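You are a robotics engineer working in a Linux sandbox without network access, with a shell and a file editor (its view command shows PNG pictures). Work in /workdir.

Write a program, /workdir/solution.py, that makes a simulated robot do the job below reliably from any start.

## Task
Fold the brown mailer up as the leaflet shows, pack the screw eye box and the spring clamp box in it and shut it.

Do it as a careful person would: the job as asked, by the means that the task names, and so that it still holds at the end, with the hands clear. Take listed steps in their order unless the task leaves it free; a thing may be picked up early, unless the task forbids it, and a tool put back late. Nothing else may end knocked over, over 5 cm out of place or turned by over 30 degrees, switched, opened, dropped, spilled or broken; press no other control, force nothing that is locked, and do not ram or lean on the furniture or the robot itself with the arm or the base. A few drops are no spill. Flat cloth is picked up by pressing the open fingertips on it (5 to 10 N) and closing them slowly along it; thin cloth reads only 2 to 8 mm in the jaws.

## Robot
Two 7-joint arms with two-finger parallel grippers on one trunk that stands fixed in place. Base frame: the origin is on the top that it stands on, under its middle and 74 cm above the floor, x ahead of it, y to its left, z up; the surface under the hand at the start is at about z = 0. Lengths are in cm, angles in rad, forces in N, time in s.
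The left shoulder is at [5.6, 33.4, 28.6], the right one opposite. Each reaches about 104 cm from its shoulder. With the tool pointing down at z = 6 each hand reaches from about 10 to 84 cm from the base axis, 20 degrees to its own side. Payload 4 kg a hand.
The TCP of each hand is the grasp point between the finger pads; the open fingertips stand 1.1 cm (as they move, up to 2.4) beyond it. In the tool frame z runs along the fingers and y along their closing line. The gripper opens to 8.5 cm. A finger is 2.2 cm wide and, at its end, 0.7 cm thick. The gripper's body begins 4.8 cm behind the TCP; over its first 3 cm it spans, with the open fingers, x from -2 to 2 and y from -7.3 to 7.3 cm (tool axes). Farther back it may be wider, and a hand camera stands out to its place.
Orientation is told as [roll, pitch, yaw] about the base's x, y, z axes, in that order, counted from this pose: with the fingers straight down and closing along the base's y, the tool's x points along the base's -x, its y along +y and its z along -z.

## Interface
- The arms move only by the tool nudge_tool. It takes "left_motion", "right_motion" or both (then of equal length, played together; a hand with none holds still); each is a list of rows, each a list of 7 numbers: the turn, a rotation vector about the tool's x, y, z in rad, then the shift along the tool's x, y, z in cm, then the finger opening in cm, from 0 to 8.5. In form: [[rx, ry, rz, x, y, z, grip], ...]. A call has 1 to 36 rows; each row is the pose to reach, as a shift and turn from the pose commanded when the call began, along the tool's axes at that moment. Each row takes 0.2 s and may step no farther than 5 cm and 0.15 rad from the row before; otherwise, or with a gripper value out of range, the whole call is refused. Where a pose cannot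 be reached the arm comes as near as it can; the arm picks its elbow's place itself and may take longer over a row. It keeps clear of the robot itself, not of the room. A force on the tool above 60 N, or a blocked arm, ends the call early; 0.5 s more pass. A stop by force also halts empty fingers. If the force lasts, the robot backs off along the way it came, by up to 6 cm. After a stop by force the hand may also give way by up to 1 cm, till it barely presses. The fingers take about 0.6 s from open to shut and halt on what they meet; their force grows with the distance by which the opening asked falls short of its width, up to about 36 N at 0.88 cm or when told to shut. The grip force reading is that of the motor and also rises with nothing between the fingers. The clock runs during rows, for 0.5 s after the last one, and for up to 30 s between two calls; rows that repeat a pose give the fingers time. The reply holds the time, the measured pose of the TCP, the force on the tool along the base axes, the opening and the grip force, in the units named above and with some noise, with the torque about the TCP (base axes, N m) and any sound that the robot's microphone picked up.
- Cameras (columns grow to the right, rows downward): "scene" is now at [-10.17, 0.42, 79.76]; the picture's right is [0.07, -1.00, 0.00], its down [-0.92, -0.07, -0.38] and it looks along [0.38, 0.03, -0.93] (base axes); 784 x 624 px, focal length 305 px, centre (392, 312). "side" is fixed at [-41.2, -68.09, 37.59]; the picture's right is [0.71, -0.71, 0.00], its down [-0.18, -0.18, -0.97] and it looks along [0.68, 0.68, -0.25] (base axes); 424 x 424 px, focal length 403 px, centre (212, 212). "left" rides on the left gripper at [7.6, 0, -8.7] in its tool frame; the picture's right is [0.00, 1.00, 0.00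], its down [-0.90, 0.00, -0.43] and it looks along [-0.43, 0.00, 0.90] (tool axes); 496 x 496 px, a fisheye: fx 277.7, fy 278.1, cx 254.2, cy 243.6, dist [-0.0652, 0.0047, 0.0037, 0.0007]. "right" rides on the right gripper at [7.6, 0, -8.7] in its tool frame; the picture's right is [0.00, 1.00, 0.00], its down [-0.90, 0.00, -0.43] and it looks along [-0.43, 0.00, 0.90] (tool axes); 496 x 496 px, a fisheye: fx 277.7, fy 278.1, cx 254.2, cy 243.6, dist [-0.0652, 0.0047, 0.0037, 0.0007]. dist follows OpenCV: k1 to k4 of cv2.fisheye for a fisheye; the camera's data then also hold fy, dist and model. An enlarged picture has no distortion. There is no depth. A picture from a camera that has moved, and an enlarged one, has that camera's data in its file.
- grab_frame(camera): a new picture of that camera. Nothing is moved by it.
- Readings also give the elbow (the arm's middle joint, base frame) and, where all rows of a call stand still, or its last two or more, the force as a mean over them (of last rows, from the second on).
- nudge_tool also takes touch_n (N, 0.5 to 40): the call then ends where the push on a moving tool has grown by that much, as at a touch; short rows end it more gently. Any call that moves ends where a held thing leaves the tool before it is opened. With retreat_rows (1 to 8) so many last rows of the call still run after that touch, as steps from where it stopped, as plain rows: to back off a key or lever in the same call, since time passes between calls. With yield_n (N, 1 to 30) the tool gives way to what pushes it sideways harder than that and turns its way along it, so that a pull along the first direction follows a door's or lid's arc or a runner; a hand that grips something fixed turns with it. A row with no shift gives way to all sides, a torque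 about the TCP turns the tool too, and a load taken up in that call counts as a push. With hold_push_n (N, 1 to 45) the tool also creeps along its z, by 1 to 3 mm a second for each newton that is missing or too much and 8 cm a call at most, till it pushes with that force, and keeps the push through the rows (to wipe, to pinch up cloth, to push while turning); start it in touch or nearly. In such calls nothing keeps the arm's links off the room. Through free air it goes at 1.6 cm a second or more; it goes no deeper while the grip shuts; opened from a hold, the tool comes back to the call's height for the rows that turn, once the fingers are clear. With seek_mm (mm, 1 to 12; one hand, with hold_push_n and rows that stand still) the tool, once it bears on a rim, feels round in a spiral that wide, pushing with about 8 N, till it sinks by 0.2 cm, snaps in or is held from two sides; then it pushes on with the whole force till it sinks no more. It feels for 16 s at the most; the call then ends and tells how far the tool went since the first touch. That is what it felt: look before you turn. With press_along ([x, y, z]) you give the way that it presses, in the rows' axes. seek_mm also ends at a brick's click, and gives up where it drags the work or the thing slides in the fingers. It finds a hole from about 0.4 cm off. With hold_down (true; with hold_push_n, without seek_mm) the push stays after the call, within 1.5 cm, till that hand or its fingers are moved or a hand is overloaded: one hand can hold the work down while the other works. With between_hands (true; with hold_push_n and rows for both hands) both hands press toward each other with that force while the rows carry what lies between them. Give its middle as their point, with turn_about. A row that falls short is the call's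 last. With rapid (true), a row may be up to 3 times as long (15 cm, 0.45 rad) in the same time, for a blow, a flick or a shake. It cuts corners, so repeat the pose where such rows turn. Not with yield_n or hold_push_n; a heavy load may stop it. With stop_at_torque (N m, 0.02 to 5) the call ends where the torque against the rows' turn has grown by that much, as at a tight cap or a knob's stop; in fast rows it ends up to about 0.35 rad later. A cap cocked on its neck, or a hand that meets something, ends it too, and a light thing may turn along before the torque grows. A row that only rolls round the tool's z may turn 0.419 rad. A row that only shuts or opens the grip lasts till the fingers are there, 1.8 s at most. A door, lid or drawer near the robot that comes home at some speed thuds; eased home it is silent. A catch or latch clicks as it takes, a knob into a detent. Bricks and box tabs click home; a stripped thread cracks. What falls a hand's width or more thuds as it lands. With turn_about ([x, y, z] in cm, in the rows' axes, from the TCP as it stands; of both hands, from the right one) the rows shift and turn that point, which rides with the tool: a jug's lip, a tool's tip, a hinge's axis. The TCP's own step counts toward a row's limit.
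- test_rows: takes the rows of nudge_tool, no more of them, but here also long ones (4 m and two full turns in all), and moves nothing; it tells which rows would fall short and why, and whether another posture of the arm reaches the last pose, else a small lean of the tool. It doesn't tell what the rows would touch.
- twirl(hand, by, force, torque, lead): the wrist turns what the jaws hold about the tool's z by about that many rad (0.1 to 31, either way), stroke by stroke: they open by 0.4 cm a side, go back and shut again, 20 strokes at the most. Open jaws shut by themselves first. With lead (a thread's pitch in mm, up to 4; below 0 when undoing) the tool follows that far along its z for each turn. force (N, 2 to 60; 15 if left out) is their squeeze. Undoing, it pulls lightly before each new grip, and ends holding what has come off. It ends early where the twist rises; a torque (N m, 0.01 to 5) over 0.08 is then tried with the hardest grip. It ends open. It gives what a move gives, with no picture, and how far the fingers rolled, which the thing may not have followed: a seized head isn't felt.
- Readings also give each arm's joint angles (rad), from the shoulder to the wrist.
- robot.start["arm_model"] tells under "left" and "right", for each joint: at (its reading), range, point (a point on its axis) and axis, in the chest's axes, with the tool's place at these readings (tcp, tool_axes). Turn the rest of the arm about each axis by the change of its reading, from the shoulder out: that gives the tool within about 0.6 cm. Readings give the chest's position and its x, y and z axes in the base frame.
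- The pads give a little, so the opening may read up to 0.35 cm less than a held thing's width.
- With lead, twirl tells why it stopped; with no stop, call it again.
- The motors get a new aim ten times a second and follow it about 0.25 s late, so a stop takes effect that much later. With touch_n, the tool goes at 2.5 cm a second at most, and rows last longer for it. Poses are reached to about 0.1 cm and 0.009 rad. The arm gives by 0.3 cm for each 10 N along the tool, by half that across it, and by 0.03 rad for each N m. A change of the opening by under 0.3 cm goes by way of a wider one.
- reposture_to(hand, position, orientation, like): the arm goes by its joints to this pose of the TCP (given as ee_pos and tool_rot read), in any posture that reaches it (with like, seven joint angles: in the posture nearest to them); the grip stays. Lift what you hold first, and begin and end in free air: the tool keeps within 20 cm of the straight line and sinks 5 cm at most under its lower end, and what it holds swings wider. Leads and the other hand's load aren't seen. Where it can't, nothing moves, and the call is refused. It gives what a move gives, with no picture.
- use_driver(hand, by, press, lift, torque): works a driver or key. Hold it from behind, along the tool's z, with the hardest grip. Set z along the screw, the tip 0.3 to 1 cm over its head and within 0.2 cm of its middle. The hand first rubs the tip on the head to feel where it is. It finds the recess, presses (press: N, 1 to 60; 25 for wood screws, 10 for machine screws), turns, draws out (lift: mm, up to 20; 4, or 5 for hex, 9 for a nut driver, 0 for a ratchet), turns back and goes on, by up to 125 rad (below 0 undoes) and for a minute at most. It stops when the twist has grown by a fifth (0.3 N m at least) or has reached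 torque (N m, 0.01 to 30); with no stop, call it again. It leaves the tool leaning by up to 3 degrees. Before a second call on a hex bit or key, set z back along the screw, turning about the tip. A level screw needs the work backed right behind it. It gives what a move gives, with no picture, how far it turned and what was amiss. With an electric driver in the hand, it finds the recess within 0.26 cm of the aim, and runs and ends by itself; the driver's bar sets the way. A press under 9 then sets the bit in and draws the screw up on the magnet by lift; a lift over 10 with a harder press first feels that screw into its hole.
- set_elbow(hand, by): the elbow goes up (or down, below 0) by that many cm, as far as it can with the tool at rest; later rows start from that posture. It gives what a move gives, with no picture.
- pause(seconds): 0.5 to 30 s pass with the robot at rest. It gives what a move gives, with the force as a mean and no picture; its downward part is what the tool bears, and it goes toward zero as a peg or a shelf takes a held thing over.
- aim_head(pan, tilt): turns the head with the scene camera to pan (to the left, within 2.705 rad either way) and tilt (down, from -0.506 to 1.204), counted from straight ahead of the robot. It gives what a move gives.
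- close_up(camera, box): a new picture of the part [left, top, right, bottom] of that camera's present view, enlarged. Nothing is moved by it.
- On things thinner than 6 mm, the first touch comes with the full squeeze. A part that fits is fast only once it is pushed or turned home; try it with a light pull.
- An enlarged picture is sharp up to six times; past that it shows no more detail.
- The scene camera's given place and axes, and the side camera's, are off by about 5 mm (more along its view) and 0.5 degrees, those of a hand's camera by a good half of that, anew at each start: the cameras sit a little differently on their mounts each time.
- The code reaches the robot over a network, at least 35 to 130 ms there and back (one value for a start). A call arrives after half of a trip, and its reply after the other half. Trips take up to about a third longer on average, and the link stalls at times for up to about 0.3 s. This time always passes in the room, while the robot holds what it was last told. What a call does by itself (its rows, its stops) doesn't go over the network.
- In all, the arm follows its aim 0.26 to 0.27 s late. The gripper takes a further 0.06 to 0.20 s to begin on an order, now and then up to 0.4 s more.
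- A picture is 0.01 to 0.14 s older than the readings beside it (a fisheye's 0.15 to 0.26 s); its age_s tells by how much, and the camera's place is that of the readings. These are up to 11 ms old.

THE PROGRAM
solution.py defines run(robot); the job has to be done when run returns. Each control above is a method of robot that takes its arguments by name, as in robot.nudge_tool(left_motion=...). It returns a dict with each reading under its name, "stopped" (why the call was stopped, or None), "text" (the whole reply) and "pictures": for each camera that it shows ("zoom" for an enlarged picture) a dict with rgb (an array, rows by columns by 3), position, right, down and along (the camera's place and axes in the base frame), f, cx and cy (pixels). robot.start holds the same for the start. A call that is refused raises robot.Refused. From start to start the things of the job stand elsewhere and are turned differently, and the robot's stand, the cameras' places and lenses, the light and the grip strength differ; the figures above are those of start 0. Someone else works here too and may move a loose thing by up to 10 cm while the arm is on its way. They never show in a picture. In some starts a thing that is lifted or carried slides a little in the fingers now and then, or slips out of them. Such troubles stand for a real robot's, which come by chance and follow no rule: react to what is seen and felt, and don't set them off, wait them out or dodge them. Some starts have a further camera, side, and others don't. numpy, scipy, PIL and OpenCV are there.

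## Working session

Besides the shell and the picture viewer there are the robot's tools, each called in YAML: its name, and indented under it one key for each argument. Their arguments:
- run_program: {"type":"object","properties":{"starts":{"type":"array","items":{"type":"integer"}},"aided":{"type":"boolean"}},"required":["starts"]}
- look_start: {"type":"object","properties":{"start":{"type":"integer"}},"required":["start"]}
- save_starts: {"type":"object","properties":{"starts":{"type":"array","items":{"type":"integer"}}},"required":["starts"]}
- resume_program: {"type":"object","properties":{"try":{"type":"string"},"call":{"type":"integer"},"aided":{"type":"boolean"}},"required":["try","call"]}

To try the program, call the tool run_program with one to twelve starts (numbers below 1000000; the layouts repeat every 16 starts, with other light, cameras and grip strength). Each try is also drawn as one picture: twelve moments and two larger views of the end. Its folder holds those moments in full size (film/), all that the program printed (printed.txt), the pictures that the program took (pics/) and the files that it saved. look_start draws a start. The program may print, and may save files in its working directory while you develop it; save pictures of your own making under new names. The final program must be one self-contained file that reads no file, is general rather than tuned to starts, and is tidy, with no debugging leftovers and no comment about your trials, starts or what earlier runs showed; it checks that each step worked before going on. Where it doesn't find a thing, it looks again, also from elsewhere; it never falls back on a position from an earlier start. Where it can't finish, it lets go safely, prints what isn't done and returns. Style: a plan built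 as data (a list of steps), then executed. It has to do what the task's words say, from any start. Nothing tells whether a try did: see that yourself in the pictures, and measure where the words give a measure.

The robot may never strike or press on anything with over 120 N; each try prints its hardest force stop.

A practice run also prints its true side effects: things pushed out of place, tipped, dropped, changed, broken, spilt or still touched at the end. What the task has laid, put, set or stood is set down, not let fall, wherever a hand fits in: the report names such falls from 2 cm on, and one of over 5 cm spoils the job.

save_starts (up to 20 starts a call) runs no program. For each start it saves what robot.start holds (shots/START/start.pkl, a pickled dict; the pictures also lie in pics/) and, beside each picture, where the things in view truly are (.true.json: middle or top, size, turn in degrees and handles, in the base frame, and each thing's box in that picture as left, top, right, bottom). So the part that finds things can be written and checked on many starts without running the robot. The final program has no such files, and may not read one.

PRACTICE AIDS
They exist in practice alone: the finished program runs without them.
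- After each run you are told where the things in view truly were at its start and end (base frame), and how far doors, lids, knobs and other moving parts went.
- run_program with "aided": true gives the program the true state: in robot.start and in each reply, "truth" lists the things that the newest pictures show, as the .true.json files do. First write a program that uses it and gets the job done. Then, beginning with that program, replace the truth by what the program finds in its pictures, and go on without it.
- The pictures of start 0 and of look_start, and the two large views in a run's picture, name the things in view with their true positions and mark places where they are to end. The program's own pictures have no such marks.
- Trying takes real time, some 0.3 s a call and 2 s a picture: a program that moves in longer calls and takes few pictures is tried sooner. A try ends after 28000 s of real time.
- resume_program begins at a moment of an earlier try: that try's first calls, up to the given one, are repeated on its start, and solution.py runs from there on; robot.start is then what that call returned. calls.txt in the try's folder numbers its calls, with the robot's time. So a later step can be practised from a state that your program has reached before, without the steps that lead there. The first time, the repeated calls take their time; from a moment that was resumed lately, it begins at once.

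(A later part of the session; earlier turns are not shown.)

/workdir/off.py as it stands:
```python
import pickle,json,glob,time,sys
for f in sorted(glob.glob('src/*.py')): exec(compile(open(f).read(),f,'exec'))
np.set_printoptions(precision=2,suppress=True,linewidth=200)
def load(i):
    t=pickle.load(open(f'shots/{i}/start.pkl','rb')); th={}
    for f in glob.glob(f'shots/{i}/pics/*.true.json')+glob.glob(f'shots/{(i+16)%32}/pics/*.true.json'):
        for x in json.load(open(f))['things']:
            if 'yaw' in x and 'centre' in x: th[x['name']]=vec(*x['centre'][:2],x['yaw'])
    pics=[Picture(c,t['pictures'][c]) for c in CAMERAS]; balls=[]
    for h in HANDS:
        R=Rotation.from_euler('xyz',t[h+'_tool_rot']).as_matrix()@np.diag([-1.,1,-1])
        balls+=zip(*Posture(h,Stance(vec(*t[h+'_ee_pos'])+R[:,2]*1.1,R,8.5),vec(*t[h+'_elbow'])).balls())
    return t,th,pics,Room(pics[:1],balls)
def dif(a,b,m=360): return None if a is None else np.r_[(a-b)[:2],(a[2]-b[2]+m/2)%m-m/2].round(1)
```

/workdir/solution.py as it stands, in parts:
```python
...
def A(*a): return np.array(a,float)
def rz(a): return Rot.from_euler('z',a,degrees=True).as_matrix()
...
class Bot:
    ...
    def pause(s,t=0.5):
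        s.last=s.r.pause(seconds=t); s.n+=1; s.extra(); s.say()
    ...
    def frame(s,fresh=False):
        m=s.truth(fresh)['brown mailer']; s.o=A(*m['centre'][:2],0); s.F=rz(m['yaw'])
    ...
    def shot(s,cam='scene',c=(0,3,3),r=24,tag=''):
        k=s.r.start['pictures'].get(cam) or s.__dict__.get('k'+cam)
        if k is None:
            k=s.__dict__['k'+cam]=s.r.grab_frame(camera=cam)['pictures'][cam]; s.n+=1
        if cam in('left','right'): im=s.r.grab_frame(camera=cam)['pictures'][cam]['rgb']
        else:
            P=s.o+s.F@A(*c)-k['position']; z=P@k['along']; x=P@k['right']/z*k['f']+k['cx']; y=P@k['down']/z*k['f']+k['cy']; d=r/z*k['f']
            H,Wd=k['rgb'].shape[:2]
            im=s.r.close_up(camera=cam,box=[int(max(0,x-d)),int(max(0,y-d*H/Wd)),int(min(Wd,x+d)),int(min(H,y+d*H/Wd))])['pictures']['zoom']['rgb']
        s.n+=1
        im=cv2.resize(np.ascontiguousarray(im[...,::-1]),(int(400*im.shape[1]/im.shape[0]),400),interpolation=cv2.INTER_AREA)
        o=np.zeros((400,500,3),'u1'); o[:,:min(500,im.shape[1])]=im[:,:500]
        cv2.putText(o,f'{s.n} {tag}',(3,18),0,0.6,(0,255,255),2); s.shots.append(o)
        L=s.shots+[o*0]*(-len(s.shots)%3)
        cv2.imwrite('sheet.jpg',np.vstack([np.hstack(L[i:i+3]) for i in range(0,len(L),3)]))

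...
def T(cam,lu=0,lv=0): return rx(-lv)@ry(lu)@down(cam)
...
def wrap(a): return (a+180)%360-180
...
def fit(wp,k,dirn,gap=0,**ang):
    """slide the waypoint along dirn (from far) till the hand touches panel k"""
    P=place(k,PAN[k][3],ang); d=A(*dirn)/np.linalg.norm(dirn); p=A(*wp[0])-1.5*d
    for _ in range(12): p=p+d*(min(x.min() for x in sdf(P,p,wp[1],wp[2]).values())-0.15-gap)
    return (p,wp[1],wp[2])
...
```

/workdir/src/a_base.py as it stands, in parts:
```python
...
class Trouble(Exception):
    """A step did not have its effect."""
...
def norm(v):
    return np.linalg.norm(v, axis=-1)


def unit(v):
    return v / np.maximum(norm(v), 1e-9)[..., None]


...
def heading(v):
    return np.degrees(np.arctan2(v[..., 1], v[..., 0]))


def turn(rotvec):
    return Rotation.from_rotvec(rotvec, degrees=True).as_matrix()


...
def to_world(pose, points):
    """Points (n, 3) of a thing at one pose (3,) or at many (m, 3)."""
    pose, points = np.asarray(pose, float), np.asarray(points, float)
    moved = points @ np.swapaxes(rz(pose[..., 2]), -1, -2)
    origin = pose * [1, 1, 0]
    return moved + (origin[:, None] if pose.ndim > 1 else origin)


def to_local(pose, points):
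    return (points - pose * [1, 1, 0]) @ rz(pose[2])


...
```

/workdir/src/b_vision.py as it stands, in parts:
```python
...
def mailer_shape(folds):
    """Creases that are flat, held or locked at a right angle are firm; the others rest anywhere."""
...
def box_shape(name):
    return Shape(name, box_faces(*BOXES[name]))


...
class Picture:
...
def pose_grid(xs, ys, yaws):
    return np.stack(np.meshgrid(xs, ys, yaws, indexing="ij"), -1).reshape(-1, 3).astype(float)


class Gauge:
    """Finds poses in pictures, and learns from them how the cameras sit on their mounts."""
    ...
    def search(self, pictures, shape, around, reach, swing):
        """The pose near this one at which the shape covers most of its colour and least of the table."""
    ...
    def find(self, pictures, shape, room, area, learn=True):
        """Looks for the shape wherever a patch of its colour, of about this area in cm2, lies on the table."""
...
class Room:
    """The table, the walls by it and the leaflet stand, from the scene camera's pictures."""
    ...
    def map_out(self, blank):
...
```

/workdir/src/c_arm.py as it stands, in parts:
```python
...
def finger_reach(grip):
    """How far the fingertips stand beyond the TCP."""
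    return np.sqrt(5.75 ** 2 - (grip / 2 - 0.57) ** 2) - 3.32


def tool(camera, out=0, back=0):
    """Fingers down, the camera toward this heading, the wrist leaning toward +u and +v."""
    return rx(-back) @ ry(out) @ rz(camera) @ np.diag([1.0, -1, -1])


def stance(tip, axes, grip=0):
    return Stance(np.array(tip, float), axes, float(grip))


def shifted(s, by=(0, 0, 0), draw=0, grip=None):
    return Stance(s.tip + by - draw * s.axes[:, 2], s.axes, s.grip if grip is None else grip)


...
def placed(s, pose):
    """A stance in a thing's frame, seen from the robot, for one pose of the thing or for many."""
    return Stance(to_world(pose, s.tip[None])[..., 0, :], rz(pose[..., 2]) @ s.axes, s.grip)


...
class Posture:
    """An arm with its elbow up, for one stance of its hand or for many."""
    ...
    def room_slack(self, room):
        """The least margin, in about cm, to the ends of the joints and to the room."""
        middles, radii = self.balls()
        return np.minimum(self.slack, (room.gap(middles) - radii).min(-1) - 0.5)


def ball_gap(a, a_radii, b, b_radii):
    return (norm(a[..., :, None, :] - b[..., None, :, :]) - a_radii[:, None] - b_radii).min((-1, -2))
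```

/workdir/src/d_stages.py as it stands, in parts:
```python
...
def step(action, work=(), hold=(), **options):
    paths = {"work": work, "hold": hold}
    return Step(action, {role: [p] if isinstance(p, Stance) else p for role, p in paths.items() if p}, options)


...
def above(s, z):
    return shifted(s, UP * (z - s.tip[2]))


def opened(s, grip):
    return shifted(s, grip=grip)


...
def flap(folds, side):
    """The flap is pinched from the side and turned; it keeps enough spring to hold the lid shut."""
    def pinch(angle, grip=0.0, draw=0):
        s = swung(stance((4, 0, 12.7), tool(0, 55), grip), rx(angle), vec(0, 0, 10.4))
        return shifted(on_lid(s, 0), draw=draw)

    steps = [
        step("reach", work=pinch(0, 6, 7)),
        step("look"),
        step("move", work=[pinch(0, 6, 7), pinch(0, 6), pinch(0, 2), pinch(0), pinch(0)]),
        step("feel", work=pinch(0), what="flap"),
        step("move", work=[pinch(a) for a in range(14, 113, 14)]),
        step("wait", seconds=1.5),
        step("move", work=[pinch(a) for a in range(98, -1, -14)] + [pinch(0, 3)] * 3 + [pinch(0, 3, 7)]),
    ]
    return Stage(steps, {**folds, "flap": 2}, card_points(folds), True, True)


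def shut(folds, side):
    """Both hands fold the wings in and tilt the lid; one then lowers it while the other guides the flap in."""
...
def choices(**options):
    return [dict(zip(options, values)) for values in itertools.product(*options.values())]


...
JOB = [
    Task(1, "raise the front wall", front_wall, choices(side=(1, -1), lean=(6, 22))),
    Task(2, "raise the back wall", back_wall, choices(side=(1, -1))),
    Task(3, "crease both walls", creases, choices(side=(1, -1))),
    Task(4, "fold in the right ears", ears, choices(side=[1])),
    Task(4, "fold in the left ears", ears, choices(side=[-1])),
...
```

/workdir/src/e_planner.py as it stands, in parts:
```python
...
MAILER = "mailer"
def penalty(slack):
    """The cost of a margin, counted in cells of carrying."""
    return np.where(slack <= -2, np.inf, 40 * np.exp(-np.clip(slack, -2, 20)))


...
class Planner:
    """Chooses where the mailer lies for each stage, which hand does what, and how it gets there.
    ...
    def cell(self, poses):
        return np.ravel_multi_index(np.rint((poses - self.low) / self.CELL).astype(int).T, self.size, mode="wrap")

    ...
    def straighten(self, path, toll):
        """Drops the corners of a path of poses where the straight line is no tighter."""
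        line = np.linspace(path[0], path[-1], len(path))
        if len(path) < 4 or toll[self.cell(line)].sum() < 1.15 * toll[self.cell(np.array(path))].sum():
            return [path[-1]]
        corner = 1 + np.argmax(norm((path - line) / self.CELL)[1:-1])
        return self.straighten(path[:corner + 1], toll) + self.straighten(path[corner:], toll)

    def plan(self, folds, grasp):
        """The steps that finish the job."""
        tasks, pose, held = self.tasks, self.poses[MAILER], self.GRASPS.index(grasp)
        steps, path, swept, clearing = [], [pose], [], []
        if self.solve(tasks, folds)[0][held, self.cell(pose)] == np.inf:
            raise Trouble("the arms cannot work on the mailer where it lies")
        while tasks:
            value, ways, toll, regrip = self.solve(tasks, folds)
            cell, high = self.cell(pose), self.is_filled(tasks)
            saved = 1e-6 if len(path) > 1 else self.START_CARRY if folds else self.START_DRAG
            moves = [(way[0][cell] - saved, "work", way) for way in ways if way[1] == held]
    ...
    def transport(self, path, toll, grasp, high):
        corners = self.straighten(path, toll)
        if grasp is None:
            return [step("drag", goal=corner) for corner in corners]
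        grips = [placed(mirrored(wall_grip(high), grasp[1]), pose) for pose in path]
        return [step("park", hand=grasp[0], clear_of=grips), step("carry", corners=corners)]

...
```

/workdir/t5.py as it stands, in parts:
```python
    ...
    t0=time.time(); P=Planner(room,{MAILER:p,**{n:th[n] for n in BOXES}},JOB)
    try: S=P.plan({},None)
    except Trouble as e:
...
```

```bash
cd /workdir && sed -i 's/\[pinch(a) for a in range(98, -1, -14)\] + \[pinch(0, 3)\] \* 3/[pinch(a) for a in range(98, -19, -29)] + [pinch(0, 3)] * 3/' src/d_stages.py && cat > src/f_motion.py <<'EOF'

# ---------------------------------------------------------------- moving

def tcp(s):
    return s.tip - s.axes[:, 2] * finger_reach(s.grip)


def turn_between(a, b):
    return Rotation.from_matrix(a.axes.T @ b.axes).as_rotvec(degrees=True)


def blend(a, b, t):
    return Stance(a.tip + (b.tip - a.tip) * t, a.axes @ turn(turn_between(a, b) * t), a.grip + (b.grip - a.grip) * t)


def to_polar(hand, s, twist_near):
    """A stance as the wrist's bearing and distance from the shoulder, the tip's height, the twist and the lean."""
    along = s.axes[:, 2]
    lean = unit(np.cross(along, UP)) * np.degrees(np.arccos(np.clip(-along[2], -1, 1)))
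    wrist = (s.tip - along * WRIST_TO_TCP - SHOULDER[hand])[:2]
    twist = heading((turn(-lean) @ s.axes)[:, 0]) - heading(wrist)
    return vec(heading(wrist), norm(wrist), s.tip[2], twist_near + wrap(twist - twist_near), *lean[:2])


def from_polar(hand, polar, grip):
    bearing, distance, height, twist, lean_x, lean_y = polar.T
    axes = turn(np.stack([lean_x, lean_y, 0 * height], -1)) @ rz(bearing + twist) @ tool(0)
    tip = SHOULDER[hand] + (distance * rz(bearing)[..., 0].T).T + axes[..., 2] * WRIST_TO_TCP
    tip[..., 2] = height
    return Stance(tip, axes, grip)


class Arms:
    """Moves the hands through stances given in the robot's frame."""

    def __init__(self, robot):
        self.robot, self.reply, self.heard = robot, robot.start, ""
        self.aim = {hand: self.measured(hand, np.clip(self.width(hand), 0, 8.5)) for hand in HANDS}

    def width(self, hand):
        return self.reply[hand + "_grip_width"]

    def force(self, hand):
        return vec(*self.reply[hand + "_ft_force"])

    def measured(self, hand, grip):
        axes = Rotation.from_euler("xyz", self.reply[hand + "_tool_rot"]).as_matrix() @ tool(180)
        return stance(self.reply[hand + "_ee_pos"] + axes[:, 2] * finger_reach(grip), axes, grip)

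    def balls(self, hand):
        return Posture(hand, self.aim[hand], vec(*self.reply[hand + "_elbow"])).balls()

    def polar(self, hand):
        last_joint = np.degrees(self.reply[hand + "_joint angles"][6])
        return to_polar(hand, self.aim[hand], last_joint if hand == "right" else -last_joint)

    def settle(self, hand):
        """In free air, takes most of what the hand is off by as a steady error that later moves make up for."""
        now = self.measured(hand, self.aim[hand].grip)
        self.aim[hand] = shifted(now, np.clip(0.4 * (self.aim[hand].tip - now.tip), -0.12, 0.12))

    def wait(self, seconds):
        self.reply = self.robot.pause(seconds=seconds)

    def play(self, paths, pace=4.0, swing=8.0):
        """Goes through the stances, both hands in step, by at most so many cm and degrees a row."""
        rows, last = [], self.aim
        for i in range(max(map(len, paths.values()))):
            goal = {hand: path[min(i, len(path) - 1)] for hand, path in paths.items()}
            count = int(max(max(norm(tcp(s) - tcp(last[hand])) / pace, norm(turn_between(last[hand], s)) / swing,
                                abs(s.grip - last[hand].grip) / 2.6) for hand, s in goal.items())) + 1
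            rows += [{hand: blend(last[hand], s, k / count) for hand, s in goal.items()} for k in range(1, count + 1)]
            last = goal
        while rows:
            rows = rows[self.send(rows[:36], rapid=pace > 5 or swing > 8.5):]

    def send(self, rows, rapid):
        """Gives the number of rows that were played."""
        motions = {hand + "_motion": [
            [*np.radians(turn_between(aim, row[hand])).tolist(), *((tcp(row[hand]) - tcp(aim)) @ aim.axes).tolist(),
             float(np.clip(row[hand].grip, 0, 8.5))] for row in rows] for hand, aim in self.aim.items() if hand in rows[0]}
        self.reply = self.robot.nudge_tool(**motions, rapid=rapid)
        text = self.reply["text"]
        self.heard += "".join(re.findall("heard: .*", text))
        self.aim.update(rows[-1])
        if not self.reply["stopped"] and "out of reach" not in text:
            return len(rows)
        stop = re.search(r"stopped in row (\d+)", text)
        played = min(int(stop[1]), len(rows)) if stop else len(rows)
        row = rows[played - 1]
        self.aim.update({hand: self.measured(hand, s.grip) for hand, s in row.items()})
        if "left the tool" in text:
            self.play({hand: [s] for hand, s in row.items()})
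        elif self.reply["stopped"] or any(norm(self.aim[hand].tip - s.tip) > 1.5 for hand, s in row.items()):
            raise Trouble(f"an arm stopped short ({self.reply['stopped'] or 'out of reach'})")
        return played

    def press(self, goals, force, way):
        """Leans on from these stances till each hand pushes with this force."""
        stiffness = 15 + 15 * abs(way[2])
        depths = dict.fromkeys(goals, 0.7 * force / stiffness)
        for _ in range(8):
            self.play({hand: [shifted(s, way * depths[hand])] * 3 for hand, s in goals.items()}, pace=0.7)
            lack = {hand: force + self.force(hand) @ way for hand in goals}
            if max(map(abs, lack.values())) < 1.2 + 0.1 * force:
                return
            for hand in goals:
                depths[hand] += np.clip(lack[hand] / stiffness + 0.1 * (lack[hand] > force - 1), -0.5, 0.5)
        raise Trouble("a hand found nothing to press on")

    def route(self, hand, goal, room, card, load=0.0):
        """The best of many ways through free air: its least margin beyond that of its ends, and its corners."""
        start, end = self.polar(hand), to_polar(hand, goal, Posture(hand, goal).last_joint)
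        lowest = max(start[2], end[2])
        routes = []
        for height, distance, turned in itertools.product(
                {max(lowest, z) for z in (0, 14, 25, 33)}, (None, 27, 36, 46), ((0, 1), (0, 0), (1, 1))):
            corners = np.array([start] * 3 + [end] * 3)
            corners[1:5, 2] = height
            corners[2:4, 1] = distance or corners[2:4, 1]
            corners[2:4, 3:] = [(start, end)[i][3:] for i in turned]
            routes.append(corners)
        routes = np.array(routes)
        samples = np.linspace(routes[:, :-1], routes[:, 1:], 12, axis=2)
        posture = Posture(hand, from_polar(hand, samples.reshape(-1, 6), max(goal.grip, self.aim[hand].grip)))
        middles, radii = posture.balls()
        slack = np.min([posture.room_slack(room), ball_gap(middles, radii, *self.balls(OTHER[hand])) + 1,
                        (card.query(middles)[0] - radii).min(-1), card.query(posture.stance.tip)[0] - load], 0)
        slack = slack.reshape(len(routes), -1)
        strides = norm(np.diff(middles.reshape(*slack.shape, -1, 3), axis=1)).max(-1)
        best = ((1 + np.minimum(penalty(slack[:, 1:] - 1), 999)) * strides).sum(1).argmin()
        ends = min(slack[best, 0], posture.room_slack(room)[-1], 0)
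        return slack[best].min() - ends, routes[best]

    def follow(self, hand, corners, grip, gently):
        pace, swing = (4.5, 8) if gently else (7, 17)
        path = []
        for i, (a, b) in enumerate(zip(corners, corners[1:])):
            first, last = from_polar(hand, a, 0), from_polar(hand, b, 0)
            size = max(norm(last.tip - first.tip) / pace, np.hypot((b - a)[[0, 3]].sum(), norm((b - a)[4:])) / swing)
            path += [from_polar(hand, polar, grip if i else self.aim[hand].grip)
                     for polar in np.linspace(a, b, int(1.1 * size + 1.99))[1:]]
        self.play({hand: path + [from_polar(hand, corners[-1], grip)]}, pace, swing)
        self.settle(hand)

EOF
cat > src/g_job.py <<'EOF'

# ---------------------------------------------------------------- carrying out

class Worker:
    """Keeps track of the things and carries out steps; each action of a step is a method."""
    SETBACKS = 10

    def __init__(self, robot):
        self.robot, self.arms, self.gauge = robot, Arms(robot), Gauge()
        self.tasks, self.folds, self.poses = list(JOB), {}, {None: np.zeros(3)}
        self.room = None
        self.holds = {}
        self.bearing = {}

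    def work(self):
        self.survey()
        for setbacks_left in reversed(range(self.SETBACKS)):
            try:
                for action, paths, options in Planner(self.room, self.poses, self.tasks).plan(self.folds):
                    getattr(self, action)(paths, **options)
                return
            except Trouble as trouble:
                if not setbacks_left:
                    raise
                print(f"Going over it again, as {trouble}.")
                self.stand_clear()
                self.locate_all(self.pictures())

    # -- looking

    def pictures(self, cameras=CAMERAS):
        return [Picture(camera, self.robot.grab_frame(camera=camera)["pictures"][camera]) for camera in cameras]

    def survey(self):
        pictures = [Picture(camera, self.robot.start["pictures"][camera]) for camera in CAMERAS]
        self.room = Room(pictures[:1], [ball for hand in HANDS for ball in zip(*self.arms.balls(hand))])
        self.poses[MAILER] = self.locate(MAILER, pictures)
        self.room.map_out([to_world(self.poses[MAILER], outline) for outline in self.shape(MAILER).outlines])
        for name in BOXES:
            self.poses[name] = self.locate(name, pictures)

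    def locate_all(self, pictures):
        for name in [MAILER] + [task.choices[0]["name"] for task in self.tasks if task.stage is pack]:
            self.poses[name] = self.locate(name, pictures)

    def shape(self, name):
        if name != MAILER:
            return box_shape(name)
        return mailer_shape({**self.folds, "front": 90} if self.holder(MAILER) else self.folds)

    def holder(self, name):
        return next((hand for hand, hold in self.holds.items() if hold.name == name), None)

    def sight(self, name, pictures):
        """The pose of a thing in these pictures: where it was, or near that, or anywhere."""
        shape, last, learn = self.shape(name), self.poses.get(name), name == MAILER
        pose = None
        if last is not None:
            pose = self.gauge.fit(pictures, shape, last, learn)
            if pose is None:
                pose = self.gauge.fit(pictures, shape, self.gauge.search(pictures, shape, last, 11, 60), learn)
        return self.gauge.find(pictures, shape, self.room, 900 if learn else 40, learn) if pose is None else pose

    def locate(self, name, pictures):
        for views in itertools.chain([pictures], self.other_views()):
            pose = self.sight(name, views)
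            if pose is not None:
                return pose
        raise Trouble(f"the {name} is nowhere to be seen")

    def other_views(self):
        yield self.pictures()
        for bearing, hand in itertools.product((0, 50, -50, 90, -90), HANDS):
            view = from_polar(hand, vec(bearing, 36, 25, 0, 0, 0), 8.5)
            if hand not in self.holds and self.room.field is not None and Posture(hand, view).room_slack(self.room) > 2:
                if self.travel(hand, view):
                    yield self.pictures()
        for pan in (0.8, -0.8, 0.0):
            self.robot.aim_head(pan=pan, tilt=1.15)
            yield self.pictures()

    def look(self, _, frame=MAILER):
        before = self.poses[frame]
        self.poses[frame] = self.locate(frame, self.pictures())
        change = self.poses[frame] - before
        if norm(change[:2]) > 2.5 or abs(wrap(change[2])) > 10:
            raise Trouble(f"the {frame} has moved")

    # -- moving through free air

    def in_world(self, paths, frame):
        """A hand that holds the mailer keeps to the pose at which it took hold."""
        return {hand: [placed(s, self.holds[hand].pose if hand == self.holder(frame) else self.poses[frame]) for s in path]
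                for hand, path in paths.items()}

    def travel(self, hand, goal):
        card = cKDTree(to_world(self.poses[MAILER], self.shape(MAILER).cloud))
        loaded = hand in self.holds
        margin, corners = self.arms.route(hand, goal, self.room, card, 3 * loaded)
        if margin > -1.5:
            self.arms.follow(hand, corners, goal.grip, loaded)
        return margin > -1.5

    def reach(self, paths, frame=MAILER):
        goals = {hand: path[0] for hand, path in self.in_world(paths, frame).items()}
        late = [hand for hand, goal in goals.items() if not self.travel(hand, goal)]
        if len(late) == len(goals) and OTHER[late[0]] not in self.holds:
            self.park(None, OTHER[late[0]], [goals[late[0]]])
        if not all(self.travel(hand, goals[hand]) for hand in late):
            raise Trouble("an arm's way is blocked")
        self.check_holds()

    def park(self, _, hand, clear_of):
        """Takes a hand up and out of the way of the other one's next stances."""
        now = self.arms.polar(hand)
        spots = np.array([(bearing, distance, 25, np.clip(now[3], -twist, twist), 0, 0) for twist in (140, 0)
                          for bearing in (now[0], *range(-100, 101, 10)) for distance in (now[1], 22, 28, 36, 46)])
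        parked = Posture(hand, from_polar(hand, spots, 4))
        gap = np.min([ball_gap(*parked.balls(), *Posture(OTHER[hand], s).balls())
                      for s in (*clear_of, self.arms.aim[OTHER[hand]])], 0)
        cost = penalty(parked.room_slack(self.room) / 1.5) + penalty(gap / 3) + abs(spots - now)[:, :4] @ [0.05, 0.1, 0, 0.02]
        for spot in spots[np.argsort(cost)[:12:3]]:
            if self.travel(hand, from_polar(hand, spot, self.arms.aim[hand].grip)):
                return
        raise Trouble("an arm's way is blocked")

    # -- handling

    def move(self, paths, frame=MAILER, pace=4.0, bearing=False):
        """With bearing, the hands keep leaning as they did in the last press."""
        self.arms.play({hand: [shifted(s, self.bearing[hand]) if bearing else s for s in path]
                        for hand, path in self.in_world(paths, frame).items()}, pace)

    def press(self, paths, force, way=-UP, bearing=False):
        goals = {hand: path[0] for hand, path in self.in_world(paths, MAILER).items()}
        self.arms.press({hand: shifted(s, self.bearing[hand]) if bearing else s for hand, s in goals.items()},
                        force, rz(self.poses[MAILER][2]) @ way)
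        self.bearing = {hand: self.arms.aim[hand].tip - s.tip for hand, s in goals.items()}

    def wait(self, _, seconds):
        self.arms.wait(seconds)

    def feel(self, paths, what):
        width = BOXES[what][1] if what in BOXES else CARD
        if not all(max(0.12, width - 0.5) < self.arms.width(hand) < width + 0.4 for hand in paths):
            raise Trouble(f"the {what} is not between the fingers")

    def listen(self, _, sound):
        if sound not in self.arms.heard:
            raise Trouble(f"there was no {sound}")

    def check_holds(self):
        for hand, hold in list(self.holds.items()):
            del self.holds[hand]
            self.feel([hand], hold.name)
            self.holds[hand] = hold

    def take(self, paths, frame=MAILER):
        self.holds = {hand: Hold(frame, path[0], self.poses[frame]) for hand, path in paths.items()}
        self.check_holds()

    def leave(self, _, at=None):
        for hold in self.holds.values():
            if at is not None:
                self.poses[hold.name] = at
        self.holds = {}

    def finish(self, _, task, folds):
        self.tasks.remove(task)
        self.folds, self.arms.heard = folds, ""

    def carry(self, _, corners):
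        hand = self.holder(MAILER)
        hold, path = self.holds[hand], []
        grip = Stance(to_local(self.poses[MAILER], self.arms.aim[hand].tip), hold.grip.axes, 0)
        pose = self.poses[MAILER] * [1, 1, 0] + [0, 0, corners[0][2] + wrap(hold.pose[2] - corners[0][2])]
        for corner in corners[1:]:
            path += [placed(above(grip, hold.grip.tip[2] + 0.2), between)
                     for between in np.linspace(pose, corner, 2 + int(abs(corner[2] - pose[2]) / 7.5))[1:]]
            pose = corner
        self.arms.play({hand: path + [above(path[-1], hold.grip.tip[2])]}, pace=3)
        self.poses[MAILER] = pose
        self.holds[hand] = hold._replace(pose=pose + (path[-1].tip - placed(hold.grip, pose).tip) * [1, 1, 0])
        self.check_holds()

    def drag(self, _, goal):
        """Slides the flat blank under the fingertips of both hands; it follows them by about half."""
        for _ in range(14):
            pose = self.poses[MAILER]
            lack = vec(*(goal - pose)[:2], wrap(goal[2] - pose[2]))
            size = max(norm(lack[:2]) / 6, abs(lack[2]) / 20)
            if size < 0.17:
                return
            stroke = pose + np.linspace(0, 2, 7)[:, None] * lack / max(size, 1)
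            touches = self.drag_touches(stroke)
            self.reach({hand: [above(s, 2.5)] for hand, s in touches.items()})
            self.press({hand: [s] for hand, s in touches.items()}, 6)
            self.arms.play({hand: [shifted(placed(s, p), self.bearing[hand]) for p in stroke]
                            + [placed(above(s, 4), stroke[-1])] for hand, s in touches.items()}, pace=2)
            self.poses[MAILER] = stroke[3]
            self.poses[MAILER] = self.locate(MAILER, self.pictures())
        raise Trouble("the blank does not slide")

    def drag_touches(self, stroke):
        """Two stances far apart that stay on the card, and within reach, all through the stroke."""
        def on_card(u, v, _):
            return (abs(u) < 17.6 and abs(v) < 2.6) or (abs(u) < 9.6 and -7.6 < v < 18.1) or (abs(u) < 5 and 0 < v < 23)

        spots = [spot for spot in pose_grid(np.arange(-17.5, 18, 3.5), np.arange(-6, 23, 4), [CARD]) if on_card(*spot)
                 and on_card(*to_local(stroke[3], to_world(stroke[-1], spot[None])[0]))]
        options = [stance(spot, tool(camera), 4) for spot in spots for camera in range(0, 360, 60)]
        costs, balls = [], []
        for hand in HANDS:
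            postures = [Posture(hand, placed(s, stroke[::3])) for s in options]
            costs.append(penalty(vec(*(p.room_slack(self.room).min() - 9 * (np.ptp(p.last_joint) > 180) for p in postures)))
                         + abs(vec(*(p.last_joint[0] for p in postures)) - self.arms.polar(hand)[3]) / 100)
            balls.append([p.balls() for p in postures])
        tips = np.array([s.tip for s in options])
        total = costs[0][:, None] + costs[1] + penalty(norm(tips[:, None] - tips) / 4 - 3)
        for left, right in zip(*np.unravel_index(np.argsort(total, None)[:2000], total.shape)):
            if total[left, right] < 200 and ball_gap(*balls[0][left], *balls[1][right]).min() > 1.5:
                return {"left": options[left], "right": options[right]}
        raise Trouble("the blank is out of reach of one hand")

    def stand_clear(self):
        """Sets down or lets go of what the hands hold and takes them up."""
        for hand in HANDS:
            now = self.arms.measured(hand, np.clip(self.arms.width(hand), 0, 8.5))
            hold = self.holds.get(hand)
            if hold:
                now = opened(placed(hold.grip, hold.pose), now.grip)
                if hold.name in BOXES:
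                    self.travel(hand, above(opened(now, hold.grip.grip), 4))
                self.arms.play({hand: [opened(now, hold.grip.grip)]}, pace=1.5)
                del self.holds[hand]
            free = opened(now, min(now.grip + 2, 8.5) if now.grip > 0.12 else 0)
            if free.tip[2] < 22:
                self.arms.play({hand: [free] * 3 + [shifted(free, 2 * UP, draw=5)]}, pace=2)
        for hand in HANDS:
            self.park(None, hand, [])


def run(robot):
    worker = Worker(robot)
    for part in (worker.work, worker.stand_clear):
        try:
            part()
        except (Trouble, robot.Refused) as trouble:
            print(f"Stopped, as {trouble}.")
    print("Not done: " + "; ".join(task.name for task in worker.tasks) if worker.tasks else "The mailer is packed and shut.")
EOF
python3 - <<'EOF'
p='src/g_job.py'; s=open(p).read()
s=s.replace('''class Worker:
''','''# What a hand holds, the grip in that thing's frame, and the pose at which the hand has it.
Hold = namedtuple("Hold", "name grip pose")


class Worker:
''')
open(p,'w').write(s)
p='src/e_planner.py'; s=open(p).read()
s=s.replace("def plan(self, folds, grasp):","def plan(self, folds):").replace("self.poses[MAILER], self.GRASPS.index(grasp)","self.poses[MAILER], 0")
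s=s.replace('step("carry", corners=corners)','step("carry", corners=[path[0], *corners])')
s=s.replace("if len(path) < 4 or toll[self.cell(line)].sum() < 1.15 * toll[self.cell(np.array(path))].sum():","if len(path) < 4 or toll[self.cell(line)].sum() < 1.15 * toll[self.cell(np.array(path))].sum():")
open(p,'w').write(s)
EOF
sed -i 's/P.plan({},None)/P.plan({})/' t5.py
cat > dev.py <<'EOF'


# ======== dev layer
import pickle, traceback, time
np.set_printoptions(precision=2, suppress=True, linewidth=200)
def LOG(*a):
    with open("log.txt", "a") as f: print(*a, file=f)
class Spy:
    def __init__(s, robot):
        s.r, s.start, s.Refused, s.n, s.T, s.clock = robot, robot.start, robot.Refused, 0, {}, 0
        s.note(robot.start)
    def note(s, rep):
        s.clock = rep.get("clock", s.clock)
        for t in rep.get("truth") or (): s.T[t["name"].replace("brown mailer ", "")] = t
    def __getattr__(s, name):
        def call(**kw):
            rep = getattr(s.r, name)(**kw); s.n += 1; s.note(rep)
            if name == "nudge_tool":
                for l in rep["text"].split("\n"):
                    if not l.startswith(("clock", "left_", "right_", "chest", "head pan", "left joints", "right joints", "stops so far", "touch")): LOG("   !", s.n, l[:200])
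                with open("q.txt", "a") as f:
                    for h in HANDS: print(int(h == "left"), *rep[h + "_ee_pos"], *rep[h + "_tool_rot"], *rep[h + "_joint angles"], *rep[h + "_elbow"], s.n, file=f)
            return rep
        return call
    def pose(s, name):
        t = s.T.get("brown mailer" if name == MAILER else name)
        return vec(*t["centre"][:2], t.get("yaw", 0)) if t else np.full(3, np.nan)
    def angles(s):
        return " ".join("".join(w[0] for w in k.split()).upper() + f"={t['now']:.0f}" for k, t in sorted(s.T.items()) if abs(t.get("now", 0) - s.__dict__.setdefault("A", {}).get(k, 0)) > 2.5 and not s.A.update({k: t["now"]}))
def spy_on(action):
    plain = getattr(Worker, action)
    def wrapped(w, paths, *a, **kw):
        r = w.robot
        try: return plain(w, paths, *a, **kw)
        except Trouble as e:
            if not hasattr(e, "told"):
                e.told = 1; LOG("TROUBLE", r.n, w.tasks[0].name if w.tasks else "", action, e); w.troubles = getattr(w, "troubles", 0) + 1
                if w.troubles > MAX_TROUBLES: raise KeyboardInterrupt
            raise
        finally:
            f = kw.get("frame") or MAILER; true = r.pose(f); P = true if true[0] == true[0] else w.poses[f]; o = []
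            for h in paths or ():
                m = w.arms.measured(h, w.arms.aim[h].grip)
                o.append(f"{h[0].upper()}{to_local(P, m.tip).round(1)} F{(w.arms.force(h) @ rz(P[2])).round().astype(int)} g{w.arms.width(h):.1f}")
            d = w.poses[f] - true; d = np.r_[((d * [1, 1, 0]) @ rz(P[2]))[:2], wrap(d[2]) if f == MAILER else wrap(2 * d[2]) / 2].round(1)
            LOG(f"#{r.n} t{r.clock:.0f} {action}", kw["task"].name if action == "finish" else "", *o, f"err{d}" if action in ("look", "drag", "carry") or abs(d * [1, 1, .25]).max() > 0.45 else "", r.angles(), getattr(w.gauge, "quality", "") if action == "look" else "")
            if action in ("finish", "take", "drag"):
                pickle.dump(dict(tasks=[t.name for t in w.tasks], folds=w.folds, poses=w.poses, errors=w.gauge.errors, spread=w.gauge.spread,
                                 holds={h: (x.name, tuple(x.grip), x.pose) for h, x in w.holds.items()}, room=(w.room.sides, w.room.walls, w.room.stand)), open(f"state{r.n}.pkl", "wb"))
            if action == "finish" and kw["task"].rank >= LAST_RANK and (not w.tasks or w.tasks[0].rank > LAST_RANK) and LAST_RANK < 9: raise KeyboardInterrupt
    setattr(Worker, action, wrapped)
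for _a in "look reach park move press wait feel listen take leave finish carry drag".split(): spy_on(_a)
_run = run
def run(robot):
    r = Spy(robot)
    try: _run(r)
    except KeyboardInterrupt: pass
    except Exception: LOG(traceback.format_exc()); print("CRASH")
    r.A = {}; LOG("END", r.n, r.clock, round(time.process_time()), r.angles())
EOF
cat > mk <<'EOF'
#!/bin/bash
# ./mk final | ./mk [LAST_RANK] [MAX_TROUBLES]
if [ "$1" = final ]; then cat src/*.py > solution.py; else (cat src/*.py; echo "LAST_RANK=${1:-9}; MAX_TROUBLES=${2:-1}"; cat dev.py) > solution.py; fi
python3 -m py_compile solution.py; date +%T
EOF
./mk 9 0
```

```text
15:35:38
```

run_program:
  starts: [1,2]
  aided: true

```text
start 1: the program ran to its end; ended at 63 s after 18 calls; force stops 0; side effects: parcel front is still touched; picture: runs/053_start1/film.png
truly, at the start (base frame, cm): brown mailer middle [22.4, -18.3, 0.2], turned 121.0 degrees; screw eye box middle [19.0, -56.7, 1.0], turned 118.0 degrees; brown mailer inside top [22.1, -18.5, 0.3], turned 121.0 degrees; spring clamp box middle [17.7, 12.7, 0.9], turned -158.0 degrees; brown mailer front wall middle [29.4, -14.1, 0.2], turned to 0.0 degrees (shut 90.0, open 0.0); brown mailer right front ear middle [23.3, -4.4, 0.2], turned to -0.0 degrees (shut 90.0, open 0.0); brown mailer left front ear middle [35.2, -23.8, 0.2], turned to -0.0 degrees (shut 90.0, open 0.0); brown mailer right outer wall middle [16.1, -8.0, 0.2], turned to -0.0 degrees (shut 90.0, open 0.0); brown mailer right wall top middle [14.5, -5.4, 0.2], turned to 0.0 degrees (shut 90.0, open 0.0); brown mailer right inner wall middle [12.9, -2.8, 0.2], turned to 0.0 degrees (shut 90.0, open 0.0); brown mailer left outer wall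 middle [28.7, -28.6, 0.2], turned to -0.0 degrees (shut 90.0, open 0.0); brown mailer left wall top middle [30.3, -31.3, 0.2], turned to 0.0 degrees (shut 90.0, open 0.0); brown mailer back wall middle [15.5, -22.6, 0.2], turned to -0.0 degrees (shut 90.0, open 0.0); brown mailer right back ear middle [9.7, -12.8, 0.2], turned to 0.0 degrees (shut 90.0, open 0.0); brown mailer left inner wall middle [31.9, -33.9, 0.2], turned to 0.0 degrees (shut 90.0, open 0.0); brown mailer left back ear middle [21.5, -32.2, 0.2], turned to 0.0 degrees (shut 90.0, open 0.0)
truly, at the end (base frame, cm): brown mailer middle [22.6, -18.3, 0.2], turned 121.0 degrees; screw eye box middle [19.0, -56.7, 1.0], turned 118.0 degrees; brown mailer inside top [22.3, -18.5, 0.3], turned 121.0 degrees; spring clamp box middle [17.7, 12.7, 0.9], turned -158.0 degrees; brown mailer front wall middle [27.3, -15.4, 2.9], turned to 88.8 degrees (shut 90.0, open 0.0); brown mailer left front ear middle [33.2, -25.1, 2.8], turned to -0.0 degrees (shut 90.0, open 0.0); brown mailer left outer wall middle [28.9, -28.6, 0.2], turned to 0.1 degrees (shut 90.0, open 0.0); brown mailer left wall top middle [30.6, -31.2, 0.2], turned to -0.0 degrees (shut 90.0, open 0.0); brown mailer back wall middle [15.7, -22.5, 0.2], turned to 0.2 degrees (shut 90.0, open 0.0); brown mailer right front ear middle [21.4, -5.8, 2.8], turned to 0.0 degrees (shut 90.0, open 0.0); brown mailer right outer wall middle [16.3, -8.0, 0.2], turned to 0.1 degrees (shut 90.0, open 0.0); brown mailer right back ear middle [9.9, -12.8, 0.2], turned to 0.0 degrees (shut 90.0, open 0.0); brown mailer left inner wall middle [32.1, -33.8, 0.2], turned to -0.0 degrees (shut 90.0, open 0.0); brown mailer left back ear middle [21.7, -32.2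, 0.2], turned to 0.1 degrees (shut 90.0, open 0.0); brown mailer right wall top middle [14.7, -5.3, 0.2], turned to -0.0 degrees (shut 90.0, open 0.0); brown mailer lid middle [8.9, -26.7, 0.2], turned to 0.0 degrees (shut 90.0, open 0.0)
truly, parts that move: brown mailer front wall turns from 90 (shut) to 0 (open) degrees: 0 at the start, 0 to 89 on the way, 88.8 at the end; brown mailer right front ear turns from 90 (shut) to 0 (open) degrees: -0 at the start, -0 to -0 on the way, 0 at the end; brown mailer left front ear turns from 90 (shut) to 0 (open) degrees: -0 at the start, -0 to -0 on the way, -0 at the end; brown mailer right outer wall turns from 90 (shut) to 0 (open) degrees: -0 at the start, -0 to 0.1 on the way, 0.1 at the end; brown mailer right wall top turns from 90 (shut) to 0 (open) degrees: 0 at the start, 0 to 0 on the way, -0 at the end; brown mailer right inner wall turns from 90 (shut) to 0 (open) degrees: 0 at the start, 0 to 0 on the way, -0 at the end; brown mailer left outer wall turns from 90 (shut) to 0 (open) degrees: -0 at the start, -0 to 0.1 on the way, 0.1 at the end; brown mailer left wall top turns from 90 (shut) to 0 (open) degrees: 0 at the start, 0 to 0 on the way, -0 at the end

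start 2: the program ran to its end; ended at 66 s after 21 calls; force stops 0; side effects: none; picture: runs/053_start2/film.png
truly, at the start (base frame, cm): brown mailer middle [24.8, -12.2, 0.2], turned 114.0 degrees; screw eye box middle [19.1, -37.0, 1.0], turned 74.0 degrees; brown mailer inside top [24.4, -12.4, 0.3], turned 114.0 degrees; spring clamp box middle [21.8, 23.3, 0.9], turned 58.0 degrees; brown mailer front wall middle [32.2, -8.9, 0.2], turned to 0.0 degrees (shut 90.0, open 0.0); brown mailer left inner wall middle [32.2, -28.8, 0.2], turned to 0.0 degrees (shut 90.0, open 0.0); brown mailer left front ear middle [36.7, -19.3, 0.2], turned to -0.0 degrees (shut 90.0, open 0.0); brown mailer right front ear middle [27.4, 1.4, 0.2], turned to -0.0 degrees (shut 90.0, open 0.0); brown mailer left wall top middle [31.0, -26.1, 0.2], turned to 0.0 degrees (shut 90.0, open 0.0); brown mailer left outer wall middle [29.7, -23.2, 0.2], turned to -0.0 degrees (shut 90.0, open 0.0)
truly, at the end (base frame, cm): brown mailer middle [24.5, -12.3, 0.2], turned 113.0 degrees; screw eye box middle [19.1, -37.0, 1.0], turned 74.0 degrees; brown mailer inside top [24.1, -12.5, 0.3], turned 113.0 degrees; spring clamp box middle [21.8, 23.3, 0.9], turned 58.0 degrees; brown mailer front wall middle [31.9, -9.2, 0.9], turned to 14.7 degrees (shut 90.0, open 0.0); brown mailer left front ear middle [36.3, -19.7, 0.8], turned to 0.0 degrees (shut 90.0, open 0.0); brown mailer left outer wall middle [29.2, -23.5, 0.2], turned to 0.3 degrees (shut 90.0, open 0.0); brown mailer left wall top middle [30.5, -26.3, 0.2], turned to -0.0 degrees (shut 90.0, open 0.0); brown mailer back wall middle [17.0, -15.5, 0.2], turned to 0.1 degrees (shut 90.0, open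 0.0); brown mailer right outer wall middle [19.8, -1.2, 0.2], turned to 0.0 degrees (shut 90.0, open 0.0); brown mailer right back ear middle [12.7, -5.0, 0.2], turned to 0.0 degrees (shut 90.0, open 0.0); brown mailer left inner wall middle [31.6, -29.1, 0.2], turned to -0.0 degrees (shut 90.0, open 0.0); brown mailer right wall top middle [18.6, 1.6, 0.2], turned to -0.0 degrees (shut 90.0, open 0.0); brown mailer left back ear middle [21.6, -25.9, 0.2], turned to 0.0 degrees (shut 90.0, open 0.0); brown mailer right front ear middle [27.4, 1.2, 0.8], turned to 0.0 degrees (shut 90.0, open 0.0); brown mailer right inner wall middle [17.4, 4.4, 0.2], turned to -0.0 degrees (shut 90.0, open 0.0)
truly, parts that move: brown mailer front wall turns from 90 (shut) to 0 (open) degrees: 0 at the start, 0 to 47.3 on the way, 14.7 at the end; brown mailer left inner wall turns from 90 (shut) to 0 (open) degrees: 0 at the start, 0 to 0 on the way, -0 at the end; brown mailer left front ear turns from 90 (shut) to 0 (open) degrees: -0 at the start, -0 to -0 on the way, 0 at the end; brown mailer right front ear turns from 90 (shut) to 0 (open) degrees: -0 at the start, -0 to -0 on the way, 0 at the end; brown mailer left wall top turns from 90 (shut) to 0 (open) degrees: 0 at the start, 0 to 0 on the way, -0 at the end; brown mailer left outer wall turns from 90 (shut) to 0 (open) degrees: -0 at the start, -0 to 0.3 on the way, 0.3 at the end; brown mailer back wall turns from 90 (shut) to 0 (open) degrees: -0 at the start, -0 to 0.1 on the way, 0.1 at the end; brown mailer right outer wall turns from 90 (shut) to 0 (open) degrees: -0 at the start, -0 to -0 on the way, 0 at the end
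```

```bash
cd /workdir; ls runs | tail -2; tail -50 runs/052_start1/log.txt | cut -c1-170; echo; tail -8 runs/052_start2/log.txt | cut -c1-170
```

```text
053_start1
053_start2
tail: cannot open 'runs/052_start1/log.txt' for reading: No such file or directory
tail: cannot open 'runs/052_start2/log.txt' for reading: No such file or directory
```

```bash
cd /workdir && cat > lg <<'EOF'
#!/bin/bash
# ./lg START [N lines] : tail of newest log for that start
d=$(ls -d runs/*_start$1 | sort -V | tail -1); echo $d; tail -${2:-12} $d/log.txt | sed -E 's/np\.(int64|float32|float64)//g; s/ +/ /g; s/\[ /[/g; s/ \]/]/g; s/\((0\.[0-9]{2})[0-9]*\)/\1/' | cut -c1-${3:-170}
EOF
chmod +x lg; ./lg 1 20; ./lg 2 20; ls runs/053_start1/pics | head -20; cat runs/053_start1/calls.txt | cut -c1-60 | head -4
```

```text
runs/053_start1
#2 t39 reach R[3.2 2.3 4.2] F[-1 0 0] g4.0 L[-2.7 -9.8 4.] F[0 1 1] g3.6 
#5 t39 look err[-0.1 -0.2 0.5] ((474), 490, 0.00)
#6 t41 move R[3. 2.4 1.5] F[0 1 1] g4.0 L[-3. -9.9 1.1] F[0 0 1] g3.6 
#8 t44 press R[3. 2.5 0.6] F[-1 -1 33] g4.2 
#10 t47 press L[-2.9 -10. 0.2] F[1 1 3] g3.6 
#13 t51 press L[-2.9 -8.9 0.2] F[-1 -14 4] g3.8 
#14 t54 move L[-2.9 -7.4 4.] F[0 -10 4] g3.7 FW=45 
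#15 t58 move L[-5.6 -5. 4.5] F[0 -4 1] g3.6 FW=74 
#16 t61 move L[-5.5 -5.5 1.6] F[0 3 1] g0.3 FW=89 
 ! 17 stopped in row 3 (right hand): the held thing left the tool; the commanded pose is now the measured one
#18 t63 move R[3.3 2.7 9.] F[-1 0 0] g3.9 
#18 t63 feel L[-5.5 -5.5 1.7] F[1 0 2] g0.3 
#18 t63 take L[-5.5 -5.5 1.7] F[1 0 2] g0.3 
#18 t63 finish raise the front wall 
TROUBLE 18 raise the back wall park an arm's way is blocked
#18 t63 park 
END 18 63.0 29 FW=89
runs/053_start2
#2 t38 reach R[3.2 2.7 4.] F[0 0 0] g4.0 L[-2.6 -9.4 4.3] F[0 -1 0] g3.6 
#5 t38 look err[-0. -0.3 0.1] ((516), 533, 0.00)
#6 t40 move R[3.1 2.5 1.6] F[0 0 0] g4.0 L[-2.8 -10.3 1.1] F[0 0 0] g3.6 
#8 t43 press R[3.2 2.3 0.6] F[0 2 29] g4.2 
#11 t47 press L[-2.9 -10.3 0.2] F[2 -1 4] g3.6 
#16 t54 press L[-3.1 -9. 0.2] F[-2 -13 2] g3.8 err[-0. -0.6 1.1] 
#17 t57 move L[-3.1 -7.2 4.2] F[-3 -10 4] g3.7 err[-0. -0.6 1.1] FW=47 
#18 t61 move L[-5.5 -5.2 4.3] F[0 0 0] g3.6 err[-0. -0.6 1.1] FW=15 
#19 t64 move L[-5.6 -6.5 1.4] F[0 0 1] g0.0 err[-0. -0.6 1.1] 
 ! 20 stopped in row 3 (right hand): the held thing left the tool; the commanded pose is now the measured one
#21 t66 move R[3.1 2.1 9.1] F[0 -1 0] g3.9 err[-0. -0.6 1.1] 
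TROUBLE 21 raise the front wall feel the mailer is not between the fingers
#21 t66 feel L[-5.6 -6.5 1.4] F[0 -1 -1] g0.0 err[-0. -0.6 1.1] 
#21 t66 take L[-5.6 -6.5 1.4] F[0 -1 -1] g0.0 err[-0. -0.6 1.1] 
END 21 66.2 29 FW=15
000_left.json
000_left.png
000_right.json
000_right.png
000_scene.json
000_scene.png
000_side.json
000_side.png
004_scene.json
004_scene.png
005_left.json
005_left.png
006_right.json
006_right.png
1 34.9 s nudge_tool
2 39.2 s nudge_tool
3 39.4 s grab_frame
4 39.5 s grab_frame
```

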